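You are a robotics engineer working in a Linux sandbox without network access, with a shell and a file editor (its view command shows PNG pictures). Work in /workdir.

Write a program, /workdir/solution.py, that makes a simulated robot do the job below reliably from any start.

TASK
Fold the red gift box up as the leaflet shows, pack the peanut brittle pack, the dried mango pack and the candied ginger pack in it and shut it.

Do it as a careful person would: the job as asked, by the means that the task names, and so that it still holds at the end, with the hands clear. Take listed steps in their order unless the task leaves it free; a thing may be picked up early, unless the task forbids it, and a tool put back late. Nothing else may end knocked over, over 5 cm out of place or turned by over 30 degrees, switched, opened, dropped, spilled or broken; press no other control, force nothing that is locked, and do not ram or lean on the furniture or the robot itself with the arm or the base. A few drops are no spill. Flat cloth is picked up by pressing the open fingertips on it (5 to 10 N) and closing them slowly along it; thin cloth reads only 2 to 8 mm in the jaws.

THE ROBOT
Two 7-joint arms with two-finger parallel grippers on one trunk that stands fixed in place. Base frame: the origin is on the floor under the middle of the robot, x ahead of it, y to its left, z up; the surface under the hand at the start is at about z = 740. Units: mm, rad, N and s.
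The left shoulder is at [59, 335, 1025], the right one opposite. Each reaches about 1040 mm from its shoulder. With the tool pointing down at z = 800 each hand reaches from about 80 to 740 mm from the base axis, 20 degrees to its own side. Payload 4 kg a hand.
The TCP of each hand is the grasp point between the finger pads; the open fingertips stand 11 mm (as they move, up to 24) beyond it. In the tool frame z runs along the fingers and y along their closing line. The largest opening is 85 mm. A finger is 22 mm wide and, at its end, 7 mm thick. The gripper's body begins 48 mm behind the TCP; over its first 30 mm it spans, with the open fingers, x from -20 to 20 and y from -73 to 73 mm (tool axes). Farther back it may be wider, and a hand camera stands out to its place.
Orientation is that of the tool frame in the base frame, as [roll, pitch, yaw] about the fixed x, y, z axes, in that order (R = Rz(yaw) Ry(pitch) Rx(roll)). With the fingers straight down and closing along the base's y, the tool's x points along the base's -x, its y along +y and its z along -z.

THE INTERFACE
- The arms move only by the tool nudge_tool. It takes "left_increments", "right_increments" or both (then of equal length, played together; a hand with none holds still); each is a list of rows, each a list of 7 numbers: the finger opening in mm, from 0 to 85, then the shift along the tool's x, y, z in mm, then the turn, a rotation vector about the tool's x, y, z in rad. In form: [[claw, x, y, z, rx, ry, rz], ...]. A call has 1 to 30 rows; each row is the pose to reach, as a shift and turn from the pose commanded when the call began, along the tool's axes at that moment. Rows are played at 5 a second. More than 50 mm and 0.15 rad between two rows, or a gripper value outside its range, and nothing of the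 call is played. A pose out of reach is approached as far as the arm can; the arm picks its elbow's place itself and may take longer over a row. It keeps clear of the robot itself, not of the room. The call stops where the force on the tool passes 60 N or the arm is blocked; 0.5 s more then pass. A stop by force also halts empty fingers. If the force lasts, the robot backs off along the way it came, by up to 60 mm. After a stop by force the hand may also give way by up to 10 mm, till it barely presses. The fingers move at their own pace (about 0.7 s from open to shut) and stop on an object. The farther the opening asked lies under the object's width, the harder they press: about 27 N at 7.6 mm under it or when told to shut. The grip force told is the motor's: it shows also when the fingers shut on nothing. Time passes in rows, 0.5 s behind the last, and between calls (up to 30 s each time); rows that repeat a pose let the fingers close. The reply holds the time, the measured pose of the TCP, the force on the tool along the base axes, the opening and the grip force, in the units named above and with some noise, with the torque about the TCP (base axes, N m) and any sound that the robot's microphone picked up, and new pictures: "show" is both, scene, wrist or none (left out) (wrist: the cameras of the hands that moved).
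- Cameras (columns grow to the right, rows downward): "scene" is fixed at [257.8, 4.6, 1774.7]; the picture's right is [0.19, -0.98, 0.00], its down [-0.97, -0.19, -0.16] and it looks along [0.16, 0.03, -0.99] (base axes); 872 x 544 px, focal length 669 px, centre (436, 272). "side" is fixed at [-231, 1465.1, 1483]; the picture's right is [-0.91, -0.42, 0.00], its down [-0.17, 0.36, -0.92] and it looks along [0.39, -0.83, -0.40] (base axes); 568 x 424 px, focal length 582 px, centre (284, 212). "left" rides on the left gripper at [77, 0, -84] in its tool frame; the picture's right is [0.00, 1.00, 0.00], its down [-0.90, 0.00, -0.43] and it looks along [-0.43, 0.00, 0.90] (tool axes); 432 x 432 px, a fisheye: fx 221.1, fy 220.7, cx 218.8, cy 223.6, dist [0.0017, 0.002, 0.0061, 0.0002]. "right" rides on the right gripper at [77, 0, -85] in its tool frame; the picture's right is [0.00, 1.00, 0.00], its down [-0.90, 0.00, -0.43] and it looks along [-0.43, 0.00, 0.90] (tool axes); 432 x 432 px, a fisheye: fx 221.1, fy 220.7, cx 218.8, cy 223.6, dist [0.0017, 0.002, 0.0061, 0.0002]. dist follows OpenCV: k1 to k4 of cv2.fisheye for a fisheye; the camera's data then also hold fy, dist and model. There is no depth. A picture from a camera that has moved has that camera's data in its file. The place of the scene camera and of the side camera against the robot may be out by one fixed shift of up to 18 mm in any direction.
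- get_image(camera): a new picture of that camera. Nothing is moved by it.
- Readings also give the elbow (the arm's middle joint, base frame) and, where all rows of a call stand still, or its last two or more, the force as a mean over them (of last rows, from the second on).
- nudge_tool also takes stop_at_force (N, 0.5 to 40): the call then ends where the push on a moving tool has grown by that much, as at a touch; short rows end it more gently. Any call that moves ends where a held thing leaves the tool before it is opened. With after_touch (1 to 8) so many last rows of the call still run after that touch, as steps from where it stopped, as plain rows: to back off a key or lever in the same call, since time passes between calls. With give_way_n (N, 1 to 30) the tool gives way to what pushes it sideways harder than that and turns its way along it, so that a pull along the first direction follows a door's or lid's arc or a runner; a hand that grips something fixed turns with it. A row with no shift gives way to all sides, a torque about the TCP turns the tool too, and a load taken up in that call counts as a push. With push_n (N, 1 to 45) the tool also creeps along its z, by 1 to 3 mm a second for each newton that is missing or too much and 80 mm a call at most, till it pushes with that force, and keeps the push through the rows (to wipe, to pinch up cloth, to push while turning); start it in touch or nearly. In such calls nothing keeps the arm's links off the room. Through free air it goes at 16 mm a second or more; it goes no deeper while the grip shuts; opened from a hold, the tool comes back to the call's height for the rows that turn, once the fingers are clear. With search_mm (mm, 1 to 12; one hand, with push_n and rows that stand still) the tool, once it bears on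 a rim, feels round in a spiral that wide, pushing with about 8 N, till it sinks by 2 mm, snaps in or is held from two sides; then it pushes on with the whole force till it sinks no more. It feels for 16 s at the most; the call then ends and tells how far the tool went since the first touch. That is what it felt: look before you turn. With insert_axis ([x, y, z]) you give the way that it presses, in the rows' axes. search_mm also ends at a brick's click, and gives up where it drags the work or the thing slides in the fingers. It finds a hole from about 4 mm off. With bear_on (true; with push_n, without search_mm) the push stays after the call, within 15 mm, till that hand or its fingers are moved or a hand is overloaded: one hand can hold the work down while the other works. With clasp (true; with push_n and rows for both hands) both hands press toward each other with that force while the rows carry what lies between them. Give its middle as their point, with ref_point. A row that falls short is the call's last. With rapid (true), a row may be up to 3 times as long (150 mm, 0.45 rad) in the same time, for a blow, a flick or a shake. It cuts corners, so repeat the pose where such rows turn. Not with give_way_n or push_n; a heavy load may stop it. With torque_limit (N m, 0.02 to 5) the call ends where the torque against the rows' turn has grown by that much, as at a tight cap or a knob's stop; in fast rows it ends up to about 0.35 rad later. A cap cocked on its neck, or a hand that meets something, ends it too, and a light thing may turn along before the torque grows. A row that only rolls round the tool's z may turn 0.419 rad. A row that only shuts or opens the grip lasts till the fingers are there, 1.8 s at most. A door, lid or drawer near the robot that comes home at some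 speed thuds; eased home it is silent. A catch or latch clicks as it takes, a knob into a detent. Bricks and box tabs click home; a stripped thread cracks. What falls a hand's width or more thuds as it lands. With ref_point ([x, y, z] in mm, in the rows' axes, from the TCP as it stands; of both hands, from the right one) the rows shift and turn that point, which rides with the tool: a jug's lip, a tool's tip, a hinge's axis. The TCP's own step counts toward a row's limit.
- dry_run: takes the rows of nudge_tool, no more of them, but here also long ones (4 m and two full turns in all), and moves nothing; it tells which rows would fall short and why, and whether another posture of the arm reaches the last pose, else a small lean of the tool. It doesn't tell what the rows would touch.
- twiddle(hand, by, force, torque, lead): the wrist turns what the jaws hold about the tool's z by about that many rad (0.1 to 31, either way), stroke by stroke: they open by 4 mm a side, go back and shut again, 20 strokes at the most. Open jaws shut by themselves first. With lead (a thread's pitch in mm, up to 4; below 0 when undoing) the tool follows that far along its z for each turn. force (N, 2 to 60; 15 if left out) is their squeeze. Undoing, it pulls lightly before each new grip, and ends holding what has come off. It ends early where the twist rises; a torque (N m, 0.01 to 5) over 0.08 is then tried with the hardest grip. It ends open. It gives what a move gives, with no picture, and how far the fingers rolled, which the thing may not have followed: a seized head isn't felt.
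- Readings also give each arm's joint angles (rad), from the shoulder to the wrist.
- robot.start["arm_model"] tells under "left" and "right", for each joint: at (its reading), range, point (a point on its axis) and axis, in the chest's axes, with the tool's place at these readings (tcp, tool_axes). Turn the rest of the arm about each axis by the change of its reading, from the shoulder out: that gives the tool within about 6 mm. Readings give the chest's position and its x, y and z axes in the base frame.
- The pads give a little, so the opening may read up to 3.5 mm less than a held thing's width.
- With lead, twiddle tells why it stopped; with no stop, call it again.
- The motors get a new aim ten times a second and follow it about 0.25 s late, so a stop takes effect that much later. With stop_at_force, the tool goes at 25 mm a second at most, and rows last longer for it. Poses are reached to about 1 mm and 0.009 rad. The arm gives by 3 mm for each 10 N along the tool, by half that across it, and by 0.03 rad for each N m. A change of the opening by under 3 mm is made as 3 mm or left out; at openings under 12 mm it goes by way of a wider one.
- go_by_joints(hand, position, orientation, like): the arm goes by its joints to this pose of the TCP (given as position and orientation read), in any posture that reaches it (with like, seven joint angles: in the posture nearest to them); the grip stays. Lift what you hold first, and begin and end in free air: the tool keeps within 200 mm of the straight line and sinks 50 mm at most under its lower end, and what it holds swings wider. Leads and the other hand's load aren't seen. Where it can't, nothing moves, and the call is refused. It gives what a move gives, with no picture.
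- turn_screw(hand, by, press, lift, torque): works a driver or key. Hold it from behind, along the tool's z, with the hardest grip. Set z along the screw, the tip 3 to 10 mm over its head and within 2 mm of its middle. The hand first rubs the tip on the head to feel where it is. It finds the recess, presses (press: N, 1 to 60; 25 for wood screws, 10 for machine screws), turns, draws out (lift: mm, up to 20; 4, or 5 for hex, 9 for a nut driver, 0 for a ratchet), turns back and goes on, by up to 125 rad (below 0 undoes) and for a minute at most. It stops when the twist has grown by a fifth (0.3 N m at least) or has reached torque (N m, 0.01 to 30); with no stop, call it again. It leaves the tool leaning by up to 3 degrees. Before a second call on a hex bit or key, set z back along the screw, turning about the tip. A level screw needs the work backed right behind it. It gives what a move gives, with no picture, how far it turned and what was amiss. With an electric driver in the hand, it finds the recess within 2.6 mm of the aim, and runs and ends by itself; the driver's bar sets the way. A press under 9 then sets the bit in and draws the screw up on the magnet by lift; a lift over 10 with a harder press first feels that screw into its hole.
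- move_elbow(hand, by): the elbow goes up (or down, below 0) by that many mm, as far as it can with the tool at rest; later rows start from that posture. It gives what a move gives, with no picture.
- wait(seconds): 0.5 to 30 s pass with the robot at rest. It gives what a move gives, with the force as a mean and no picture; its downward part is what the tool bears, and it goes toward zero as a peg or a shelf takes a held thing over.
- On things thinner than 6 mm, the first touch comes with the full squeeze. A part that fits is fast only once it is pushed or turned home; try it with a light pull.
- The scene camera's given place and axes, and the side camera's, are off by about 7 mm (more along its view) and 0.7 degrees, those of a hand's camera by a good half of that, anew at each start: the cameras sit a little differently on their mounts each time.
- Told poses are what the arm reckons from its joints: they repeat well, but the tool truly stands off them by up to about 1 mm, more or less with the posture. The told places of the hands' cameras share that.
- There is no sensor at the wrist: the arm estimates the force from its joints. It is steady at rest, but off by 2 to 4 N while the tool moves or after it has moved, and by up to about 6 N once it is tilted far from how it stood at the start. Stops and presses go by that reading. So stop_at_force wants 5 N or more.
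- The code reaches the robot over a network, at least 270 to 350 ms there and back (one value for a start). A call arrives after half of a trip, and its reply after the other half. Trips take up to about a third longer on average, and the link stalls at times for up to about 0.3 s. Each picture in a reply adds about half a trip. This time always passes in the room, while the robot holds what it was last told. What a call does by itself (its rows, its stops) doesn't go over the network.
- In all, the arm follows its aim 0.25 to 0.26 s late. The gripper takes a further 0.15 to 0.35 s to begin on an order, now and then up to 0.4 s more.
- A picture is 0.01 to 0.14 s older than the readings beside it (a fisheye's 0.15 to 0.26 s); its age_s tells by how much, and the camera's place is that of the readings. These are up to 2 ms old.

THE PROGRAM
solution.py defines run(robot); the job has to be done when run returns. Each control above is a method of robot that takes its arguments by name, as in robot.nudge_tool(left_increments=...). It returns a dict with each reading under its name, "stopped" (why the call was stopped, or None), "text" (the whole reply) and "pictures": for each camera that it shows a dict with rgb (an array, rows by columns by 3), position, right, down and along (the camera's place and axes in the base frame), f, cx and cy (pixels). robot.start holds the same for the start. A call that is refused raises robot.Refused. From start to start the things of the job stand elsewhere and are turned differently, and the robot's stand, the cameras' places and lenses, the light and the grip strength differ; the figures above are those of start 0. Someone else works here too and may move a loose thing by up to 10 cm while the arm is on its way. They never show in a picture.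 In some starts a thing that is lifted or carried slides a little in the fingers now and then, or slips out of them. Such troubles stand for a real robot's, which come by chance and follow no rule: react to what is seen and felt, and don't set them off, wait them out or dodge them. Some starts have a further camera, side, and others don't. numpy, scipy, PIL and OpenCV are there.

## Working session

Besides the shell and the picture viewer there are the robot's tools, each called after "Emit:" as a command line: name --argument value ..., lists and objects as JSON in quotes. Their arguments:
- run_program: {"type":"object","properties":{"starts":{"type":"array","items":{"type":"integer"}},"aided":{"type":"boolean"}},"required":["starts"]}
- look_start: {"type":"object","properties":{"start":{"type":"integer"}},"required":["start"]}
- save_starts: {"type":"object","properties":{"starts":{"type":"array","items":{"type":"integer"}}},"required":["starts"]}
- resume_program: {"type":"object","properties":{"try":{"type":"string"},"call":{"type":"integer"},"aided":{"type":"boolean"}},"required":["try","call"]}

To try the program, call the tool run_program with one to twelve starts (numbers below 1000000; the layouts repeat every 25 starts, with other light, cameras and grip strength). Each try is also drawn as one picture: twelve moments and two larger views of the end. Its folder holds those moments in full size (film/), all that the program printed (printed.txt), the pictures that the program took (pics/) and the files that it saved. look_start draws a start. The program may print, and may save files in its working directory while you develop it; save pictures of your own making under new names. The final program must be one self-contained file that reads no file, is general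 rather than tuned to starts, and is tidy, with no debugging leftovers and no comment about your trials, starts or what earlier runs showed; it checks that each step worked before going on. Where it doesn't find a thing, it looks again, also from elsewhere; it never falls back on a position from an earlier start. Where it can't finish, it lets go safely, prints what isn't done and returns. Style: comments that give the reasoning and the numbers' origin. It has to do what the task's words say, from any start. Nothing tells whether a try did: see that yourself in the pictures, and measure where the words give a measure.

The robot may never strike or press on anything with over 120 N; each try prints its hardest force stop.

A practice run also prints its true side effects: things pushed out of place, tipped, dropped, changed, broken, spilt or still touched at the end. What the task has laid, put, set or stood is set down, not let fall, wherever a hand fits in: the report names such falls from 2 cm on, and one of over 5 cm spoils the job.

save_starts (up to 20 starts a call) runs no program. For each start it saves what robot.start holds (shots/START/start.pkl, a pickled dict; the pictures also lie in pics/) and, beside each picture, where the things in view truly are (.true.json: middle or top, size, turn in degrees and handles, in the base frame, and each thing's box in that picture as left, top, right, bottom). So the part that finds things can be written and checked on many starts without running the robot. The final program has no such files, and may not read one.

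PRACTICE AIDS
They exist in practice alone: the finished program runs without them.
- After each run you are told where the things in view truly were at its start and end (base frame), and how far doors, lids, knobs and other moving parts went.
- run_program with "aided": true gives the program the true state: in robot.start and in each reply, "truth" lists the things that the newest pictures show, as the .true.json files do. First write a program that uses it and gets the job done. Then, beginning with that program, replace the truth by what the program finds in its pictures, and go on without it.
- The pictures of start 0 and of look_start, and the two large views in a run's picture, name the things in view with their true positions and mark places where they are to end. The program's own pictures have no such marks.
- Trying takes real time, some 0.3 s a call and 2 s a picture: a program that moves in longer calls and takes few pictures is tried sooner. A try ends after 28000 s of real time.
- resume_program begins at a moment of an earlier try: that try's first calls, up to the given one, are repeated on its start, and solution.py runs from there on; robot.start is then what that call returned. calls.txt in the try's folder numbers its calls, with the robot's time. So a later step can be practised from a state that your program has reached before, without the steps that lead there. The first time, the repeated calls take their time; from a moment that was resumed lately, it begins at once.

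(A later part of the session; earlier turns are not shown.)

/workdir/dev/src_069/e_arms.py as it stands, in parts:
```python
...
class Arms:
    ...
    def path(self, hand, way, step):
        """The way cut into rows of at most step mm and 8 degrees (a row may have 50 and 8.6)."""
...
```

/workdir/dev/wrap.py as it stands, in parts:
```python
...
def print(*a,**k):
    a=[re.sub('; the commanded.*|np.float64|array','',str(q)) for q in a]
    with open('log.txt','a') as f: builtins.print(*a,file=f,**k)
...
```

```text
truly, parts that move: red gift box front wall turns from 90 (shut) to 0 (open) degrees: -0 at the start, -0.1 to 90.6 on the way, 89.4 at the end; red gift box left side turns from 90 (shut) to 0 (open) degrees: 0 at the start, 0 to 159.4 on the way, 89.1 at the end; red gift box back wall turns from 90 (shut) to 0 (open) degrees: -0 at the start, -0.8 to 90.6 on the way, 87.3 at the end; red gift box wall top turns from 90 (shut) to 0 (open) degrees: -0 at the start, -0 to 89.1 on the way, 87.6 at the end; red gift box left front ear turns from 90 (shut) to 0 (open) degrees: -0 at the start, -73.8 to 150.8 on the way, 89.6 at the end; red gift box right side turns from 90 (shut) to 0 (open) degrees: 0 at the start, 0 to 159.9 on the way, 89.5 at the end; red gift box inner wall turns from 90 (shut) to 0 (open) degrees: -0 at the start, -0 to 124.8 on the way, 91.5 at the end; red gift box left back ear turns from 90 (shut) to 0 (open) degrees: 0 at the start, -73.8 to 147.9 on the way, 89.4 at the end

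start 233: the program ran to its end; ended at 815 s after 391 calls; force stops 0; side effects: none; picture: runs/070_start233/film.png
truly, at the start (base frame, mm): red gift box middle [399.0, 265.0, 741.0], turned 162.0 degrees; peanut brittle pack middle [421.0, -294.0, 758.0], turned 17.0 degrees; red gift box inside top [398.0, 263.0, 743.0], turned 162.0 degrees; dried mango pack middle [398.0, -219.0, 758.0], turned 17.0 degrees; candied ginger pack middle [376.0, -144.0, 758.0], turned 17.0 degrees; red gift box left side middle [509.0, 230.0, 741.0], turned to 0.0 degrees (shut 90.0, open 0.0); sweets board middle [398.0, -219.0, 744.0], turned 17.0 degrees; gift box leaflet middle [679.0, 132.0, 873.0], turned -95.0 degrees; red gift box left front ear middle [539.0, 325.0, 741.0], turned to -0.0 degrees (shut 90.0, open 0.0); red gift box left back ear middle [479.0, 137.0, 741.0], turned to 0.0 degrees (shut 90.0, open 0.0); red gift box front wall middle [429.0, 359.0, 741.0], turned to -0.0 degrees (shut 90.0, open 0.0); red gift box back wall middle [369.0, 171.0, 741.0], turned to -0.0 degrees (shut 90.0, open 0.0); red gift box wall top middle [437.0, 385.0, 741.0], turned to -0.0 degrees (shut 90.0, open 0.0); yellow t-shirt middle [691.0, -317.0, 772.0], its own corners (two of the hem, then the upper outer ends) [[589.0, -344.0, 742.0], [678.0, -359.0, 741.0], [764.0, -389.0, 743.0], [653.0, -224.0, 741.0]], the middle of its top edge [787.0, -283.0, 749.0], 23% lying open; red gift box inner wall middle [445.0, 410.0, 741.0], turned to 0.0 degrees (shut 90.0, open 0.0); red gift box right side middle [289.0, 300.0, 741.0], turned to 0.0 degrees (shut 90.0, open 0.0)
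truly, at the end (base frame, mm): red gift box middle [401.0, 269.0, 741.0], turned 161.0 degrees; peanut brittle pack middle [447.0, 244.0, 753.0], turned 70.0 degrees; red gift box inside top [401.0, 267.0, 743.0], turned 161.0 degrees; dried mango pack middle [409.0, 263.0, 753.0], turned 71.0 degrees; candied ginger pack middle [346.0, 282.0, 753.0], turned 70.0 degrees; red gift box wall top middle [425.0, 336.0, 790.0], turned to 81.8 degrees (shut 90.0, open 0.0); red gift box right front ear middle [366.0, 357.0, 766.0], turned to 89.6 degrees (shut 90.0, open 0.0); red gift box front wall middle [426.0, 339.0, 766.0], turned to 89.5 degrees (shut 90.0, open 0.0); red gift box inner wall middle [424.0, 332.0, 767.0], turned to 97.2 degrees (shut 90.0, open 0.0); red gift box lid flap middle [422.0, 329.0, 764.0], turned to 87.4 degrees (shut 90.0, open 0.0); red gift box right back ear middle [316.0, 224.0, 766.0], turned to 89.6 degrees (shut 90.0, open 0.0); red gift box back wall middle [376.0, 199.0, 766.0], turned to 89.9 degrees (shut 90.0, open 0.0); red gift box left front ear middle [484.0, 315.0, 766.0], turned to 89.6 degrees (shut 90.0, open 0.0); red gift box lid middle [399.0, 264.0, 786.0], turned to 92.8 degrees (shut 90.0, open 0.0); red gift box left back ear middle [438.0, 180.0, 766.0], turned to 89.6 degrees (shut 90.0, open 0.0); red gift box right lid wing middle [320.0, 295.0, 768.0], turned to 95.1 degrees (shut 90.0, open 0.0)
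truly, parts that move: red gift box left side turns from 90 (shut) to 0 (open) degrees: 0 at the start, 0 to 160 on the way, 89.5 at the end; red gift box left front ear turns from 90 (shut) to 0 (open) degrees: -0 at the start, -75.9 to 147.8 on the way, 89.6 at the end; red gift box left back ear turns from 90 (shut) to 0 (open) degrees: 0 at the start, -75.9 to 147.5 on the way, 89.6 at the end; red gift box front wall turns from 90 (shut) to 0 (open) degrees: -0 at the start, -0.1 to 90.6 on the way, 89.5 at the end; red gift box back wall turns from 90 (shut) to 0 (open) degrees: -0 at the start, -0.9 to 90.6 on the way, 89.9 at the end; red gift box wall top turns from 90 (shut) to 0 (open) degrees: -0 at the start, -0 to 82 on the way, 81.8 at the end; red gift box inner wall turns from 90 (shut) to 0 (open) degrees: 0 at the start, 0 to 123.9 on the way, 97.2 at the end; red gift box right side turns from 90 (shut) to 0 (open) degrees: 0 at the start, 0 to 159.6 on the way, 89.5 at the end

start 234: the program ran to its end; ended at 846 s after 404 calls; force stops 0; side effects: none; picture: runs/070_start234/film.png
truly, at the start (base frame, mm): red gift box middle [393.0, 239.0, 741.0], turned 163.0 degrees; peanut brittle pack middle [439.0, -139.0, 758.0], turned -176.0 degrees; red gift box inside top [392.0, 238.0, 743.0], turned 163.0 degrees; dried mango pack middle [444.0, -217.0, 758.0], turned -176.0 degrees; candied ginger pack middle [449.0, -294.0, 758.0], turned -176.0 degrees; gift box leaflet middle [660.0, 81.0, 873.0], turned -99.0 degrees; sweets board middle [444.0, -217.0, 744.0], turned -176.0 degrees; yellow t-shirt middle [691.0, -317.0, 772.0], its own corners (two of the hem, then the upper outer ends) [[589.0, -344.0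, 742.0], [678.0, -359.0, 741.0], [764.0, -389.0, 743.0], [653.0, -224.0, 741.0]], the middle of its top edge [787.0, -283.0, 749.0], 23% lying open; red gift box left side middle [503.0, 205.0, 741.0], turned to 0.0 degrees (shut 90.0, open 0.0); red gift box left back ear middle [474.0, 112.0, 741.0], turned to 0.0 degrees (shut 90.0, open 0.0); red gift box left front ear middle [532.0, 301.0, 741.0], turned to -0.0 degrees (shut 90.0, open 0.0); red gift box back wall middle [363.0, 145.0, 741.0], turned to -0.0 degrees (shut 90.0, open 0.0); red gift box left lid wing middle [436.0, 23.0, 741.0], turned to 0.0 degrees (shut 90.0, open 0.0); red gift box front wall middle [422.0, 333.0, 741.0], turned to -0.0 degrees (shut 90.0, open 0.0); red gift box wall top middle [430.0, 359.0, 741.0], turned to -0.0 degrees (shut 90.0, open 0.0); red gift box lid middle [336.0, 57.0, 741.0], turned to -0.0 degrees (shut 90.0, open 0.0)
truly, at the end (base frame, mm): red gift box middle [390.0, 239.0, 741.0], turned 169.0 degrees; peanut brittle pack middle [438.0, 221.0, 753.0], turned -101.0 degrees; red gift box inside top [390.0, 238.0, 743.0], turned 169.0 degrees; dried mango pack middle [398.0, 235.0, 753.0], turned -101.0 degrees; candied ginger pack middle [333.0, 245.0, 753.0], turned -101.0 degrees; red gift box wall top middle [404.0, 309.0, 790.0], turned to 82.2 degrees (shut 90.0, open 0.0); red gift box right front ear middle [343.0, 321.0, 766.0], turned to 89.6 degrees (shut 90.0, open 0.0); red gift box front wall middle [405.0, 312.0, 766.0], turned to 89.5 degrees (shut 90.0, open 0.0); red gift box lid flap middle [402.0, 301.0, 770.0], turned to 87.2 degrees (shut 90.0, open 0.0); red gift box inner wall middle [403.0, 305.0, 767.0], turned to 96.9 degrees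 (shut 90.0, open 0.0); red gift box right back ear middle [313.0, 182.0, 766.0], turned to 89.4 degrees (shut 90.0, open 0.0); red gift box back wall middle [376.0, 165.0, 766.0], turned to 87.4 degrees (shut 90.0, open 0.0); red gift box left front ear middle [465.0, 297.0, 766.0], turned to 89.6 degrees (shut 90.0, open 0.0); red gift box lid middle [389.0, 232.0, 790.0], turned to 92.4 degrees (shut 90.0, open 0.0); red gift box right lid wing middle [305.0, 252.0, 772.0], turned to 94.0 degrees (shut 90.0, open 0.0); red gift box right side middle [300.0, 257.0, 766.0], turned to 89.5 degrees (shut 90.0, open 0.0)
truly, parts that move: red gift box left side turns from 90 (shut) to 0 (open) degrees: 0 at the start, 0 to 160 on the way, 88.8 at the end; red gift box left back ear turns from 90 (shut) to 0 (open) degrees: 0 at the start, -75.9 to 147.5 on the way, 89.4 at the end; red gift box left front ear turns from 90 (shut) to 0 (open) degrees: -0 at the start, -75.9 to 149.3 on the way, 89.6 at the end; red gift box back wall turns from 90 (shut) to 0 (open) degrees: -0 at the start, -0.8 to 90.6 on the way, 87.4 at the end; red gift box left lid wing turns from 90 (shut) to 0 (open) degrees: 0 at the start, 0 to 164.3 on the way, 93.7 at the end; red gift box front wall turns from 90 (shut) to 0 (open) degrees: -0 at the start, -0.1 to 90.6 on the way, 89.5 at the end; red gift box wall top turns from 90 (shut) to 0 (open) degrees: -0 at the start, -0.2 to 82.3 on the way, 82.2 at the end; red gift box lid turns from 90 (shut) to 0 (open) degrees: -0 at the start, -2.9 to 92.4 on the way, 92.4 at the end

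start 235: the program ran to its end; ended at 823 s after 410 calls; force stops 0; side effects: none; picture: runs/070_start235/film.png
truly, at the start (base frame, mm): red gift box middle [408.0, 193.0, 741.0], turned -176.0 degrees; peanut brittle pack middle [485.0, -330.0, 758.0], turned 39.0 degrees; red gift box inside top [408.0, 191.0, 743.0], turned -176.0 degrees; dried mango pack middle [436.0, -269.0, 758.0], turned 39.0 degrees; candied ginger pack middle [388.0, -208.0, 758.0], turned 39.0 degrees; red gift box left side middle [523.0, 202.0, 741.0], turned to 0.0 degrees (shut 90.0, open 0.0); sweets board middle [436.0, -269.0, 744.0], turned 39.0 degrees; red gift box left front ear middle [516.0, 302.0, 741.0], turned to -0.0 degrees (shut 90.0, open 0.0); red gift box left back ear middle [531.0, 105.0, 741.0], turned to 0.0 degrees (shut 90.0, open 0.0); gift box leaflet middle [709.0, 102.0, 873.0], turned -98.0 degrees; red gift box front wall middle [400.0, 291.0, 741.0], turned to -0.0 degrees (shut 90.0, open 0.0); red gift box back wall middle [415.0, 95.0, 741.0], turned to -0.0 degrees (shut 90.0, open 0.0); red gift box wall top middle [398.0, 318.0, 741.0], turned to -0.0 degrees (shut 90.0, open 0.0); red gift box lid flap middle [429.0, -86.0, 741.0], turned to 0.0 degrees (shut 90.0, open 0.0); red gift box inner wall middle [396.0, 345.0, 741.0], turned to 0.0 degrees (shut 90.0, open 0.0); red gift box left lid wing middle [528.0, 7.0, 741.0], turned to 0.0 degrees (shut 90.0, open 0.0)
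truly, at the end (base frame, mm): red gift box middle [420.0, 191.0, 741.0], turned 177.0 degrees; peanut brittle pack middle [474.0, 180.0, 753.0], turned 87.0 degrees; red gift box inside top [420.0, 189.0, 743.0], turned 177.0 degrees; dried mango pack middle [432.0, 187.0, 753.0], turned 86.0 degrees; candied ginger pack middle [364.0, 187.0, 753.0], turned 87.0 degrees; red gift box wall top middle [424.0, 262.0, 790.0], turned to 89.8 degrees (shut 90.0, open 0.0); red gift box right front ear middle [361.0, 265.0, 766.0], turned to 89.6 degrees (shut 90.0, open 0.0); red gift box front wall middle [424.0, 265.0, 766.0], turned to 89.4 degrees (shut 90.0, open 0.0); red gift box lid flap middle [423.0, 253.0, 771.0], turned to 87.5 degrees (shut 90.0, open 0.0); red gift box inner wall middle [424.0, 258.0, 766.0], turned to 89.4 degrees (shut 90.0, open 0.0); red gift box right back ear middle [352.0, 123.0, 766.0], turned to 89.4 degrees (shut 90.0, open 0.0); red gift box back wall middle [416.0, 116.0, 766.0], turned to 87.3 degrees (shut 90.0, open 0.0); red gift box left front ear middle [486.0, 258.0, 766.0], turned to 89.6 degrees (shut 90.0, open 0.0); red gift box lid middle [420.0, 184.0, 790.0], turned to 92.0 degrees (shut 90.0, open 0.0); red gift box right lid wing middle [335.0, 191.0, 772.0], turned to 94.9 degrees (shut 90.0, open 0.0); red gift box left back ear middle [481.0, 116.0, 766.0], turned to 89.4 degrees (shut 90.0, open 0.0)
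truly, parts that move: red gift box left side turns from 90 (shut) to 0 (open) degrees: 0 at the start, 0 to 159.9 on the way, 89.5 at the end; red gift box left front ear turns from 90 (shut) to 0 (open) degrees: -0 at the start, -75.4 to 149.8 on the way, 89.6 at the end; red gift box left back ear turns from 90 (shut) to 0 (open) degrees: 0 at the start, -75.3 to 147.8 on the way, 89.4 at the end; red gift box front wall turns from 90 (shut) to 0 (open) degrees: -0 at the start, -0.1 to 90.6 on the way, 89.4 at the end; red gift box back wall turns from 90 (shut) to 0 (open) degrees: -0 at the start, -0.8 to 90.6 on the way, 87.3 at the end; red gift box wall top turns from 90 (shut) to 0 (open) degrees: -0 at the start, -0.7 to 91.5 on the way, 89.8 at the end; red gift box lid flap turns from 90 (shut) to 0 (open) degrees: 0 at the start, -5.4 to 130.9 on the way, 87.5 at the end; red gift box inner wall turns from 90 (shut) to 0 (open) degrees: 0 at the start, 0 to 123.5 on the way, 89.4 at the end

start 236: the program ran to its end; ended at 990 s after 524 calls; force stops 0; side effects: none; picture: runs/070_start236/film.png
truly, at the start (base frame, mm): red gift box middle [508.0, 188.0, 741.0], turned -160.0 degrees; peanut brittle pack middle [481.0, -170.0, 758.0], turned 151.0 degrees; red gift box inside top [509.0, 186.0, 743.0], turned -160.0 degrees; dried mango pack middle [443.0, -239.0, 758.0], turned 151.0 degrees; candied ginger pack middle [405.0, -307.0, 758.0], turned 151.0 degrees; sweets board middle [443.0, -239.0, 744.0], turned 151.0 degrees; red gift box lid flap middle [606.0, -74.0, 741.0], turned to 0.0 degrees (shut 90.0, open 0.0); red gift box right lid wing middle [478.0, -31.0, 741.0], turned to 0.0 degrees (shut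 90.0, open 0.0); red gift box right side middle [400.0, 148.0, 741.0], turned to 0.0 degrees (shut 90.0, open 0.0); red gift box right front ear middle [365.0, 241.0, 741.0], turned to -0.0 degrees (shut 90.0, open 0.0); red gift box front wall middle [474.0, 280.0, 741.0], turned to -0.0 degrees (shut 90.0, open 0.0); red gift box right back ear middle [434.0, 56.0, 741.0], turned to 0.0 degrees (shut 90.0, open 0.0); red gift box wall top middle [464.0, 306.0, 741.0], turned to -0.0 degrees (shut 90.0, open 0.0); red gift box lid middle [575.0, 9.0, 741.0], turned to -0.0 degrees (shut 90.0, open 0.0); red gift box back wall middle [543.0, 96.0, 741.0], turned to -0.0 degrees (shut 90.0, open 0.0); red gift box inner wall middle [455.0, 331.0, 741.0], turned to 0.0 degrees (shut 90.0, open 0.0)
truly, at the end (base frame, mm): red gift box middle [500.0, 210.0, 741.0], turned 168.0 degrees; peanut brittle pack middle [549.0, 185.0, 753.0], turned 77.0 degrees; red gift box inside top [500.0, 209.0, 743.0], turned 168.0 degrees; dried mango pack middle [508.0, 199.0, 753.0], turned 77.0 degrees; candied ginger pack middle [444.0, 212.0, 753.0], turned 78.0 degrees; red gift box wall top middle [515.0, 280.0, 790.0], turned to 82.4 degrees (shut 90.0, open 0.0); red gift box right front ear middle [454.0, 293.0, 766.0], turned to 89.6 degrees (shut 90.0, open 0.0); red gift box front wall middle [516.0, 283.0, 766.0], turned to 89.4 degrees (shut 90.0, open 0.0); red gift box lid flap middle [514.0, 272.0, 771.0], turned to 87.5 degrees (shut 90.0, open 0.0); red gift box inner wall middle [514.0, 276.0, 767.0], turned to 96.7 degrees (shut 90.0, open 0.0); red gift box right back ear middle [422.0, 155.0, 766.0], turned to 89.4 degrees (shut 90.0, open 0.0); red gift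 box back wall middle [484.0, 137.0, 766.0], turned to 87.3 degrees (shut 90.0, open 0.0); red gift box left front ear middle [576.0, 266.0, 766.0], turned to 89.6 degrees (shut 90.0, open 0.0); red gift box lid middle [499.0, 203.0, 790.0], turned to 92.1 degrees (shut 90.0, open 0.0); red gift box right lid wing middle [416.0, 225.0, 772.0], turned to 95.6 degrees (shut 90.0, open 0.0); red gift box right side middle [411.0, 230.0, 766.0], turned to 89.5 degrees (shut 90.0, open 0.0)
truly, parts that move: red gift box lid flap turns from 90 (shut) to 0 (open) degrees: 0 at the start, -5.7 to 129.7 on the way, 87.5 at the end; red gift box right lid wing turns from 90 (shut) to 0 (open) degrees: 0 at the start, 0 to 167.6 on the way, 95.6 at the end; red gift box right side turns from 90 (shut) to 0 (open) degrees: 0 at the start, 0 to 160 on the way, 89.5 at the end; red gift box right front ear turns from 90 (shut) to 0 (open) degrees: -0 at the start, -76 to 147.4 on the way, 89.6 at the end; red gift box front wall turns from 90 (shut) to 0 (open) degrees: -0 at the start, -0 to 90.6 on the way, 89.4 at the end; red gift box right back ear turns from 90 (shut) to 0 (open) degrees: 0 at the start, -75.9 to 148.5 on the way, 89.4 at the end; red gift box wall top turns from 90 (shut) to 0 (open) degrees: -0 at the start, -0 to 82.5 on the way, 82.4 at the end; red gift box lid turns from 90 (shut) to 0 (open) degrees: -0 at the start, -2 to 92.2 on the way, 92.1 at the end

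start 237: the program ran to its end; ended at 836 s after 405 calls; force stops 0; side effects: none; picture: runs/070_start237/film.png
truly, at the start (base frame, mm): red gift box middle [476.0, 207.0, 741.0], turned 161.0 degrees; peanut brittle pack middle [551.0, -323.0, 758.0], turned 33.0 degrees; red gift box inside top [476.0, 205.0, 743.0], turned 161.0 degrees; dried mango pack middle [508.0, -257.0, 758.0], turned 33.0 degrees; candied ginger pack middle [466.0, -191.0, 758.0], turned 33.0 degrees; red gift box back wall middle [445.0, 114.0, 741.0], turned to -0.0 degrees (shut 90.0, open 0.0); red gift box lid flap middle [386.0, -58.0, 741.0], turned to 0.0 degrees (shut 90.0, open 0.0); sweets board middle [508.0, -257.0, 744.0], turned 33.0 degrees; red gift box lid middle [414.0, 26.0, 741.0], turned to -0.0 degrees (shut 90.0, open 0.0); red gift box right back ear middle [336.0, 152.0, 741.0], turned to 0.0 degrees (shut 90.0, open 0.0); red gift box left back ear middle [554.0, 77.0, 741.0], turned to 0.0 degrees (shut 90.0, open 0.0); red gift box left lid wing middle [513.0, -11.0, 741.0], turned to 0.0 degrees (shut 90.0, open 0.0); red gift box right side middle [367.0, 244.0, 741.0], turned to 0.0 degrees (shut 90.0, open 0.0); red gift box right lid wing middle [314.0, 57.0, 741.0], turned to 0.0 degrees (shut 90.0, open 0.0); red gift box left side middle [586.0, 169.0, 741.0], turned to 0.0 degrees (shut 90.0, open 0.0); red gift box front wall middle [508.0, 300.0, 741.0], turned to -0.0 degrees (shut 90.0, open 0.0)
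truly, at the end (base frame, mm): red gift box middle [486.0, 180.0, 741.0], turned -173.0 degrees; peanut brittle pack middle [537.0, 177.0, 753.0], turned 97.0 degrees; red gift box inside top [486.0, 178.0, 743.0], turned -173.0 degrees; dried mango pack middle [495.0, 173.0, 753.0], turned 97.0 degrees; candied ginger pack middle [431.0, 163.0, 753.0], turned 98.0 degrees; red gift box wall top middle [476.0, 250.0, 790.0], turned to 87.9 degrees (shut 90.0, open 0.0); red gift box right front ear middle [414.0, 242.0, 766.0], turned to 89.6 degrees (shut 90.0, open 0.0); red gift box front wall middle [476.0, 253.0, 766.0], turned to 89.4 degrees (shut 90.0, open 0.0); red gift box lid flap middle [477.0, 242.0, 771.0], turned to 87.4 degrees (shut 90.0, open 0.0); red gift box inner wall middle [477.0, 246.0, 766.0], turned to 91.3 degrees (shut 90.0, open 0.0); red gift box right back ear middle [431.0, 101.0, 766.0], turned to 89.4 degrees (shut 90.0, open 0.0); red gift box back wall middle [495.0, 105.0, 766.0], turned to 87.3 degrees (shut 90.0, open 0.0); red gift box left front ear middle [538.0, 258.0, 766.0], turned to 89.6 degrees (shut 90.0, open 0.0); red gift box lid middle [487.0, 173.0, 790.0], turned to 92.2 degrees (shut 90.0, open 0.0); red gift box right lid wing middle [401.0, 164.0, 772.0], turned to 93.8 degrees (shut 90.0, open 0.0); red gift box right side middle [395.0, 168.0, 766.0], turned to 89.5 degrees (shut 90.0, open 0.0)
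truly, parts that move: red gift box back wall turns from 90 (shut) to 0 (open) degrees: -0 at the start, -0.9 to 90.5 on the way, 87.3 at the end; red gift box lid flap turns from 90 (shut) to 0 (open) degrees: 0 at the start, -5.1 to 130.8 on the way, 87.4 at the end; red gift box lid turns from 90 (shut) to 0 (open) degrees: -0 at the start, -2.9 to 92.2 on the way, 92.2 at the end; red gift box right back ear turns from 90 (shut) to 0 (open) degrees: 0 at the start, -76.3 to 149.7 on the way, 89.4 at the end; red gift box left back ear turns from 90 (shut) to 0 (open) degrees: 0 at the start, -73.9 to 148 on the way, 89.4 at the end; red gift box left lid wing turns from 90 (shut) to 0 (open) degrees: 0 at the start, 0 to 163.3 on the way, 93.2 at the end; red gift box right side turns from 90 (shut) to 0 (open) degrees: 0 at the start, 0 to 160.2 on the way, 89.5 at the end; red gift box right lid wing turns from 90 (shut) to 0 (open) degrees: 0 at the start, 0 to 164.5 on the way, 93.8 at the end

start 238: the program ran to its end; ended at 902 s after 432 calls; force stops 0; side effects: none; picture: runs/070_start238/film.png
truly, at the start (base frame, mm): red gift box middle [432.0, 92.0, 741.0], turned 8.0 degrees; peanut brittle pack middle [531.0, -330.0, 758.0], turned -162.0 degrees; red gift box inside top [431.0, 94.0, 743.0], turned 8.0 degrees; dried mango pack middle [555.0, -404.0, 758.0], turned -162.0 degrees; candied ginger pack middle [579.0, -478.0, 758.0], turned -162.0 degrees; sweets board middle [555.0, -404.0, 744.0], turned -162.0 degrees; red gift box front wall middle [446.0, -5.0, 741.0], turned to -0.0 degrees (shut 90.0, open 0.0); red gift box right side middle [546.0, 109.0, 741.0], turned to 0.0 degrees (shut 90.0, open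 0.0); red gift box back wall middle [418.0, 190.0, 741.0], turned to -0.0 degrees (shut 90.0, open 0.0); red gift box wall top middle [449.0, -32.0, 741.0], turned to -0.0 degrees (shut 90.0, open 0.0); red gift box right front ear middle [560.0, 10.0, 741.0], turned to -0.0 degrees (shut 90.0, open 0.0); red gift box left side middle [317.0, 76.0, 741.0], turned to 0.0 degrees (shut 90.0, open 0.0); red gift box inner wall middle [453.0, -59.0, 741.0], turned to 0.0 degrees (shut 90.0, open 0.0); red gift box right back ear middle [532.0, 205.0, 741.0], turned to 0.0 degrees (shut 90.0, open 0.0); red gift box left front ear middle [331.0, -23.0, 741.0], turned to -0.0 degrees (shut 90.0, open 0.0); red gift box left back ear middle [304.0, 173.0, 741.0], turned to 0.0 degrees (shut 90.0, open 0.0)
truly, at the end (base frame, mm): red gift box middle [463.0, 73.0, 741.0], turned -8.0 degrees; peanut brittle pack middle [515.0, 75.0, 753.0], turned -98.0 degrees; red gift box inside top [463.0, 75.0, 743.0], turned -8.0 degrees; dried mango pack middle [473.0, 79.0, 753.0], turned -98.0 degrees; candied ginger pack middle [411.0, 90.0, 753.0], turned -98.0 degrees; red gift box wall top middle [453.0, 3.0, 790.0], turned to 89.8 degrees (shut 90.0, open 0.0); red gift box left front ear middle [391.0, 12.0, 766.0], turned to 89.6 degrees (shut 90.0, open 0.0); red gift box front wall middle [452.0, 0.0, 766.0], turned to 89.4 degrees (shut 90.0, open 0.0); red gift box lid flap middle [454.0, 11.0, 770.0], turned to 86.9 degrees (shut 90.0, open 0.0); red gift box inner wall middle [453.0, 7.0, 766.0], turned to 89.3 degrees (shut 90.0, open 0.0); red gift box left back ear middle [410.0, 153.0, 766.0], turned to 89.4 degrees (shut 90.0, open 0.0); red gift box back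 wall middle [474.0, 148.0, 766.0], turned to 87.4 degrees (shut 90.0, open 0.0); red gift box right front ear middle [515.0, -6.0, 766.0], turned to 89.6 degrees (shut 90.0, open 0.0); red gift box lid middle [464.0, 80.0, 789.0], turned to 92.7 degrees (shut 90.0, open 0.0); red gift box left lid wing middle [379.0, 90.0, 771.0], turned to 95.1 degrees (shut 90.0, open 0.0); red gift box left side middle [372.0, 87.0, 766.0], turned to 89.5 degrees (shut 90.0, open 0.0)
truly, parts that move: red gift box front wall turns from 90 (shut) to 0 (open) degrees: -0 at the start, -0.1 to 90.6 on the way, 89.4 at the end; red gift box right side turns from 90 (shut) to 0 (open) degrees: 0 at the start, 0 to 159 on the way, 89.2 at the end; red gift box back wall turns from 90 (shut) to 0 (open) degrees: -0 at the start, -0.3 to 90.5 on the way, 87.4 at the end; red gift box wall top turns from 90 (shut) to 0 (open) degrees: -0 at the start, -0.5 to 93.4 on the way, 89.8 at the end; red gift box right front ear turns from 90 (shut) to 0 (open) degrees: -0 at the start, -72.6 to 149.1 on the way, 89.6 at the end; red gift box left side turns from 90 (shut) to 0 (open) degrees: 0 at the start, 0 to 160.2 on the way, 89.5 at the end; red gift box inner wall turns from 90 (shut) to 0 (open) degrees: 0 at the start, 0 to 125.8 on the way, 89.3 at the end; red gift box right back ear turns from 90 (shut) to 0 (open) degrees: 0 at the start, -72.6 to 147.5 on the way, 89.4 at the end
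folding the near wing: the edge slid off the pad

start 239: the program ran to its end; ended at 963 s after 454 calls; force stops 0; side effects: none; picture: runs/070_start239/film.png
truly, at the start (base frame, mm): red gift box middle [436.0, 214.0, 741.0], turned 160.0 degrees; peanut brittle pack middle [365.0, -211.0, 758.0], turned -83.0 degrees; red gift box inside top [435.0, 213.0, 743.0], turned 160.0 degrees; dried mango pack middle [442.0, -201.0, 758.0], turned -83.0 degrees; candied ginger pack middle [520.0, -191.0, 758.0], turned -83.0 degrees; red gift box left side middle [545.0, 175.0, 741.0], turned to 0.0 degrees (shut 90.0, open 0.0); red gift box left front ear middle [578.0, 269.0, 741.0], turned to -0.0 degrees (shut 90.0, open 0.0); red gift box left back ear middle [512.0, 83.0, 741.0], turned to 0.0 degrees (shut 90.0, open 0.0); red gift box front wall middle [469.0, 307.0, 741.0], turned to -0.0 degrees (shut 90.0, open 0.0); red gift box back wall middle [403.0, 122.0, 741.0], turned to -0.0 degrees (shut 90.0, open 0.0); sweets board middle [442.0, -201.0, 744.0], turned -83.0 degrees; red gift box wall top middle [478.0, 333.0, 741.0], turned to -0.0 degrees (shut 90.0, open 0.0); red gift box inner wall middle [487.0, 358.0, 741.0], turned to -0.0 degrees (shut 90.0, open 0.0); red gift box right side middle [327.0, 253.0, 741.0], turned to -0.0 degrees (shut 90.0, open 0.0); red gift box left lid wing middle [469.0, -4.0, 741.0], turned to 0.0 degrees (shut 90.0, open 0.0); red gift box lid flap middle [341.0, -49.0, 741.0], turned to 0.0 degrees (shut 90.0, open 0.0)
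truly, at the end (base frame, mm): red gift box middle [498.0, 219.0, 741.0], turned 167.0 degrees; peanut brittle pack middle [545.0, 195.0, 753.0], turned -103.0 degrees; red gift box inside top [498.0, 217.0, 743.0], turned 167.0 degrees; dried mango pack middle [505.0, 211.0, 753.0], turned -103.0 degrees; candied ginger pack middle [442.0, 223.0, 753.0], turned -103.0 degrees; red gift box wall top middle [514.0, 288.0, 790.0], turned to 82.0 degrees (shut 90.0, open 0.0); red gift box right front ear middle [453.0, 301.0, 766.0], turned to 89.6 degrees (shut 90.0, open 0.0); red gift box front wall middle [514.0, 291.0, 766.0], turned to 89.5 degrees (shut 90.0, open 0.0); red gift box lid flap middle [512.0, 280.0, 770.0], turned to 87.1 degrees (shut 90.0, open 0.0); red gift box inner wall middle [513.0, 284.0, 767.0], turned to 97.1 degrees (shut 90.0, open 0.0); red gift box right back ear middle [419.0, 163.0, 766.0], turned to 89.4 degrees (shut 90.0, open 0.0); red gift box back wall middle [482.0, 145.0, 766.0], turned to 87.4 degrees (shut 90.0, open 0.0); red gift box left front ear middle [575.0, 274.0, 766.0], turned to 89.6 degrees (shut 90.0, open 0.0); red gift box lid middle [497.0, 212.0, 790.0], turned to 92.5 degrees (shut 90.0, open 0.0); red gift box right lid wing middle [413.0, 233.0, 771.0], turned to 93.5 degrees (shut 90.0, open 0.0); red gift box right side middle [409.0, 239.0, 766.0], turned to 89.5 degrees (shut 90.0, open 0.0)
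truly, parts that move: red gift box left side turns from 90 (shut) to 0 (open) degrees: 0 at the start, 0 to 159.8 on the way, 88.7 at the end; red gift box left front ear turns from 90 (shut) to 0 (open) degrees: -0 at the start, -75 to 147.9 on the way, 89.6 at the end; red gift box left back ear turns from 90 (shut) to 0 (open) degrees: 0 at the start, -75 to 146.8 on the way, 89.4 at the end; red gift box front wall turns from 90 (shut) to 0 (open) degrees: -0 at the start, -0 to 90.6 on the way, 89.5 at the end; red gift box back wall turns from 90 (shut) to 0 (open) degrees: -0 at the start, -0.8 to 90.5 on the way, 87.4 at the end; red gift box wall top turns from 90 (shut) to 0 (open) degrees: -0 at the start, -0 to 82.2 on the way, 82 at the end; red gift box inner wall turns from 90 (shut) to 0 (open) degrees: -0 at the start, -0 to 124.1 on the way, 97.1 at the end; red gift box right side turns from 90 (shut) to 0 (open) degrees: -0 at the start, -0 to 159.7 on the way, 89.5 at the end
packing: stopped in row 4 (right hand): the held thing left the tool; the commanded pose is now the measured one
packing: stopped in row 4 (right hand): the held thing left the tool; the commanded pose is now the measured one

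start 240: the program ran to its end; ended at 823 s after 390 calls; force stops 0; side effects: none; picture: runs/070_start240/film.png
truly, at the start (base frame, mm): red gift box middle [481.0, 146.0, 741.0], turned -168.0 degrees; peanut brittle pack middle [420.0, -390.0, 758.0], turned -39.0 degrees; red gift box inside top [482.0, 144.0, 743.0], turned -168.0 degrees; dried mango pack middle [469.0, -330.0, 758.0], turned -39.0 degrees; candied ginger pack middle [518.0, -269.0, 758.0], turned -39.0 degrees; sweets board middle [469.0, -330.0, 744.0], turned -39.0 degrees; red gift box left side middle [595.0, 169.0, 741.0], turned to 0.0 degrees (shut 90.0, open 0.0); red gift box back wall middle [501.0, 50.0, 741.0], turned to -0.0 degrees (shut 90.0, open 0.0); red gift box left back ear middle [614.0, 73.0, 741.0], turned to 0.0 degrees (shut 90.0, open 0.0); red gift box front wall middle [462.0, 242.0, 741.0], turned to -0.0 degrees (shut 90.0, open 0.0); red gift box left front ear middle [575.0, 267.0, 741.0], turned to -0.0 degrees (shut 90.0, open 0.0); red gift box wall top middle [456.0, 269.0, 741.0], turned to -0.0 degrees (shut 90.0, open 0.0); red gift box right side middle [368.0, 123.0, 741.0], turned to 0.0 degrees (shut 90.0, open 0.0); red gift box lid middle [520.0, -41.0, 741.0], turned to -0.0 degrees (shut 90.0, open 0.0); red gift box right back ear middle [388.0, 27.0, 741.0], turned to 0.0 degrees (shut 90.0, open 0.0); red gift box left lid wing middle [623.0, -23.0, 741.0], turned to 0.0 degrees (shut 90.0, open 0.0)
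truly, at the end (base frame, mm): red gift box middle [455.0, 134.0, 741.0], turned -165.0 degrees; peanut brittle pack middle [508.0, 137.0, 753.0], turned -74.0 degrees; red gift box inside top [456.0, 132.0, 743.0], turned -165.0 degrees; dried mango pack middle [464.0, 132.0, 753.0], turned -74.0 degrees; candied ginger pack middle [403.0, 115.0, 753.0], turned -74.0 degrees; red gift box wall top middle [437.0, 203.0, 790.0], turned to 89.7 degrees (shut 90.0, open 0.0); red gift box right front ear middle [377.0, 187.0, 766.0], turned to 89.6 degrees (shut 90.0, open 0.0); red gift box front wall middle [436.0, 206.0, 766.0], turned to 89.4 degrees (shut 90.0, open 0.0); red gift box lid flap middle [439.0, 195.0, 772.0], turned to 87.8 degrees (shut 90.0, open 0.0); red gift box inner wall middle [438.0, 199.0, 766.0], turned to 89.4 degrees (shut 90.0, open 0.0); red gift box right back ear middle [410.0, 49.0, 766.0], turned to 89.4 degrees (shut 90.0, open 0.0); red gift box back wall middle [474.0, 61.0, 766.0], turned to 87.3 degrees (shut 90.0, open 0.0); red gift box left front ear middle [498.0, 218.0, 766.0], turned to 89.6 degrees (shut 90.0, open 0.0); red gift box lid middle [457.0, 127.0, 791.0], turned to 91.6 degrees (shut 90.0, open 0.0); red gift box right lid wing middle [373.0, 109.0, 773.0], turned to 93.3 degrees (shut 90.0, open 0.0); red gift box right side middle [366.0, 111.0, 766.0], turned to 89.5 degrees (shut 90.0, open 0.0)
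truly, parts that move: red gift box left side turns from 90 (shut) to 0 (open) degrees: 0 at the start, 0 to 160.2 on the way, 89.5 at the end; red gift box back wall turns from 90 (shut) to 0 (open) degrees: -0 at the start, -0.9 to 90.5 on the way, 87.3 at the end; red gift box left back ear turns from 90 (shut) to 0 (open) degrees: 0 at the start, -76.4 to 147.2 on the way, 89.4 at the end; red gift box front wall turns from 90 (shut) to 0 (open) degrees: -0 at the start, -0.1 to 90.7 on the way, 89.4 at the end; red gift box left front ear turns from 90 (shut) to 0 (open) degrees: -0 at the start, -76.4 to 149 on the way, 89.6 at the end; red gift box wall top turns from 90 (shut) to 0 (open) degrees: -0 at the start, -1.2 to 91.3 on the way, 89.7 at the end; red gift box right side turns from 90 (shut) to 0 (open) degrees: 0 at the start, 0 to 160.1 on the way, 89.5 at the end; red gift box lid turns from 90 (shut) to 0 (open) degrees: -0 at the start, -3 to 92.2 on the way, 91.6 at the end

start 241: the program ran to its end; ended at 839 s after 394 calls; force stops 0; side effects: none; picture: runs/070_start241/film.png
truly, at the start (base frame, mm): red gift box middle [502.0, 254.0, 741.0], turned -7.0 degrees; peanut brittle pack middle [403.0, -176.0, 758.0], turned -109.0 degrees; red gift box inside top [503.0, 256.0, 743.0], turned -7.0 degrees; dried mango pack middle [477.0, -202.0, 758.0], turned -109.0 degrees; candied ginger pack middle [550.0, -228.0, 758.0], turned -109.0 degrees; sweets board middle [477.0, -202.0, 744.0], turned -109.0 degrees; red gift box front wall middle [490.0, 157.0, 741.0], turned to -0.0 degrees (shut 90.0, open 0.0); red gift box wall top middle [487.0, 130.0, 741.0], turned to -0.0 degrees (shut 90.0, open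 0.0); red gift box inner wall middle [483.0, 103.0, 741.0], turned to 0.0 degrees (shut 90.0, open 0.0); red gift box right front ear middle [604.0, 141.0, 741.0], turned to -0.0 degrees (shut 90.0, open 0.0); red gift box right side middle [617.0, 240.0, 741.0], turned to 0.0 degrees (shut 90.0, open 0.0); red gift box left front ear middle [375.0, 170.0, 741.0], turned to -0.0 degrees (shut 90.0, open 0.0); red gift box left side middle [388.0, 269.0, 741.0], turned to 0.0 degrees (shut 90.0, open 0.0); red gift box back wall middle [515.0, 352.0, 741.0], turned to -0.0 degrees (shut 90.0, open 0.0); red gift box right back ear middle [629.0, 337.0, 741.0], turned to 0.0 degrees (shut 90.0, open 0.0); red gift box left back ear middle [400.0, 366.0, 741.0], turned to 0.0 degrees (shut 90.0, open 0.0)
truly, at the end (base frame, mm): red gift box middle [522.0, 138.0, 741.0], turned 4.0 degrees; peanut brittle pack middle [572.0, 149.0, 753.0], turned -86.0 degrees; red gift box inside top [522.0, 140.0, 743.0], turned 4.0 degrees; dried mango pack middle [530.0, 143.0, 753.0], turned -86.0 degrees; candied ginger pack middle [466.0, 139.0, 753.0], turned -85.0 degrees; red gift box wall top middle [527.0, 67.0, 790.0], turned to 87.6 degrees (shut 90.0, open 0.0); red gift box left front ear middle [465.0, 63.0, 766.0], turned to 89.6 degrees (shut 90.0, open 0.0); red gift box lid flap middle [527.0, 75.0, 777.0], turned to 89.2 degrees (shut 90.0, open 0.0); red gift box front wall middle [528.0, 64.0, 766.0], turned to 89.4 degrees (shut 90.0, open 0.0); red gift box inner wall middle [527.0, 71.0, 766.0], turned to 91.5 degrees (shut 90.0, open 0.0); red gift box left back ear middle [452.0, 204.0, 766.0], turned to 89.4 degrees (shut 90.0, open 0.0); red gift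 box back wall middle [517.0, 213.0, 766.0], turned to 87.1 degrees (shut 90.0, open 0.0); red gift box right front ear middle [590.0, 72.0, 766.0], turned to 89.6 degrees (shut 90.0, open 0.0); red gift box lid middle [522.0, 145.0, 793.0], turned to 89.8 degrees (shut 90.0, open 0.0); red gift box left lid wing middle [436.0, 135.0, 775.0], turned to 94.2 degrees (shut 90.0, open 0.0); sweets board middle [477.0, -202.0, 744.0], turned -109.0 degrees
truly, parts that move: red gift box front wall turns from 90 (shut) to 0 (open) degrees: -0 at the start, -0.1 to 90.6 on the way, 89.4 at the end; red gift box wall top turns from 90 (shut) to 0 (open) degrees: -0 at the start, -0 to 89.5 on the way, 87.6 at the end; red gift box inner wall turns from 90 (shut) to 0 (open) degrees: 0 at the start, 0 to 125.3 on the way, 91.5 at the end; red gift box right front ear turns from 90 (shut) to 0 (open) degrees: -0 at the start, -73.3 to 147.8 on the way, 89.6 at the end; red gift box right side turns from 90 (shut) to 0 (open) degrees: 0 at the start, 0 to 159.2 on the way, 89 at the end; red gift box left front ear turns from 90 (shut) to 0 (open) degrees: -0 at the start, -75.5 to 147.6 on the way, 89.6 at the end; red gift box left side turns from 90 (shut) to 0 (open) degrees: 0 at the start, 0 to 159.9 on the way, 89.5 at the end; red gift box back wall turns from 90 (shut) to 0 (open) degrees: -0 at the start, -0.9 to 90.5 on the way, 87.1 at the end
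```

```bash
cd /workdir; python3 scratch/ends.py '070_*'; cat scratch/unaided.py | head -50; cat scratch/ends.py
```

```text
"""helpers for the pictures of an unaided run"""
import sys,json,glob,os,cv2,numpy as np
exec(''.join(open(f).read() for f in sorted(glob.glob(os.environ.get('SRC','/workdir/src')+'/[a-d]*.py'))))
np.set_printoptions(precision=1,suppress=True,linewidth=170)
class Run:
    def __init__(s,run):
        s.d=f'/workdir/runs/{run}/pics/'; s.mounts={h:np.zeros(6) for h in HANDS}
        s.names=sorted([os.path.basename(p)[:-5] for p in glob.glob(s.d+'*.json') if p.endswith(('left.json','right.json')) and not os.path.basename(p).startswith('000')],key=lambda n:int(n.split('_')[0]))
        V=[s.view(n) for n in s.names[:8]]
        box=search_box(V[:2],[Box(0,0,y,m) for m in (1,-1) for y in (-60,-20,20,60)]); s.box=box.fitted(V,mounts=list(s.mounts.values()))
    def pic(s,n):
        p=json.load(open(s.d+n+'.json')); return {k:np.array(v) if isinstance(v,list) else v for k,v in p.items()}
    def view(s,n):
        p=s.pic(n); p['rgb']=cv2.imread(s.d+n+'.png')[...,::-1]; return View(p,s.mounts[n.split('_')[1]])
    def stock_pairs(s):
        L=[n for n in s.names if n.endswith('left')]; out=[]
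        for a,b in zip(L,L[1:]):
            pa,pb=s.pic(a)['position'],s.pic(b)['position']
            if abs(pa[2]-1014)<4 and abs(pb[2]-1014)<4 and abs(pa[1]-pb[1]-110)<4 and abs(pa[0]-pb[0])<4: out.append((a,b))
        return out
import sys,glob,cv2,numpy as np,os
rows=[]
for d in sorted(glob.glob('runs/'+sys.argv[1])):
    P=sorted([p for p in glob.glob(d+'/pics/*.png')],key=lambda p:int(os.path.basename(p).split('_')[0]))[-2:]
    ims=[]
    for p in P:
        im=cv2.imread(p); f=im.astype(float)+60; red=((np.log(f[...,2]/f[...,1])>0.4)&(abs(np.log(f[...,0]/f[...,1])+0.1)<0.15)).astype(np.uint8)
        n,lab,st,cen=cv2.connectedComponentsWithStats(cv2.dilate(red,np.ones((5,5)))); k=1+st[1:,4].argmax(); x,y=cen[k].astype(int)
        im=cv2.copyMakeBorder(im,100,100,100,100,0)[y:y+200,x+35:x+165]; ims.append(im)
    im=np.hstack(ims); cv2.putText(im,d.split('start')[1],(3,14),0,0.5,(0,255,255),2); rows.append(im)
while len(rows)%5: rows.append(rows[0]*0)
cv2.imwrite('scratch/m.png',np.vstack([np.hstack(rows[i:i+5]) for i in range(0,len(rows),5)]))
```

View /workdir/scratch/m.png

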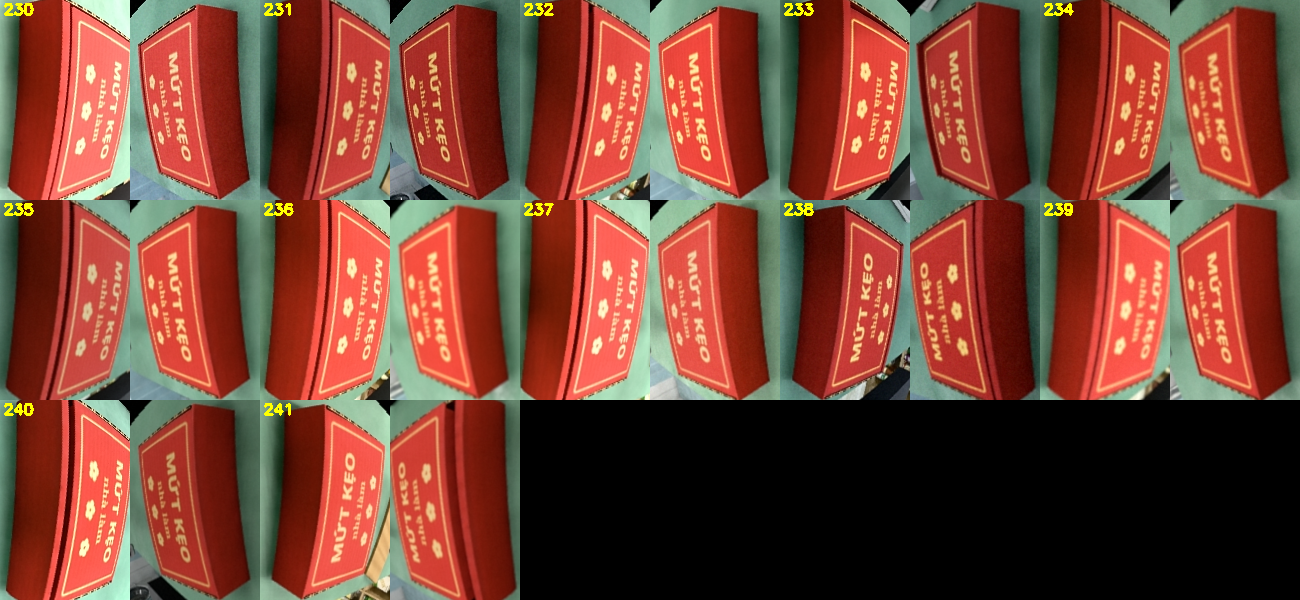

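```bash
cd /workdir && python3 - <<'E'
import cv2,glob,numpy as np,os
def pics(run): return sorted(glob.glob(f'runs/{run}/pics/*.png'),key=lambda p:int(os.path.basename(p).split('_')[0]))
def mont(fs,k,s):
    ims=[]
    for f in fs:
        im=cv2.resize(cv2.imread(f),(s,s),interpolation=cv2.INTER_AREA if s<432 else cv2.INTER_CUBIC); cv2.putText(im,os.path.basename(f)[:-4],(5,15),0,0.45,(0,255,255),1); ims.append(im)
    while len(ims)%k: ims.append(ims[0]*0)
    return np.vstack([np.hstack(ims[i:i+k]) for i in range(0,len(ims),k)])
cv2.imwrite('scratch/m.png',mont(pics('070_start241')[-2:],2,700))
fs=[f for f in pics('070_start236') if f.endswith('left.png')]
print(len(fs),[os.path.basename(f)[:3] for f in fs])
print([os.path.basename(f)[:3] for f in pics('070_start231') if f.endswith('left.png')])
cv2.imwrite('scratch/a.png',mont(fs,10,150))
E
```

```text
78 ['000', '007', '011', '014', '018', '023', '032', '036', '045', '050', '059', '063', '070', '085', '090', '098', '103', '111', '116', '124', '127', '134', '149', '154', '162', '166', '174', '178', '186', '189', '196', '209', '214', '221', '226', '233', '236', '243', '256', '261', '267', '283', '287', '295', '298', '304', '335', '339', '341', '355', '364', '366', '382', '390', '392', '411', '419', '421', '423', '429', '440', '445', '451', '467', '470', '476', '490', '493', '500', '514', '519', '526', '543', '546', '556', '559', '572', '576']
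['000', '007', '011', '014', '018', '023', '032', '036', '043', '061', '065', '072', '089', '093', '099', '114', '118', '125', '140', '144', '150', '167', '170', '176', '197', '201', '204', '218', '227', '229', '244', '252', '254', '273', '282', '284', '286', '292', '303', '308', '314', '331', '334', '341', '355', '358', '364', '378', '383', '391', '407', '410', '419', '422', '436', '439']
```

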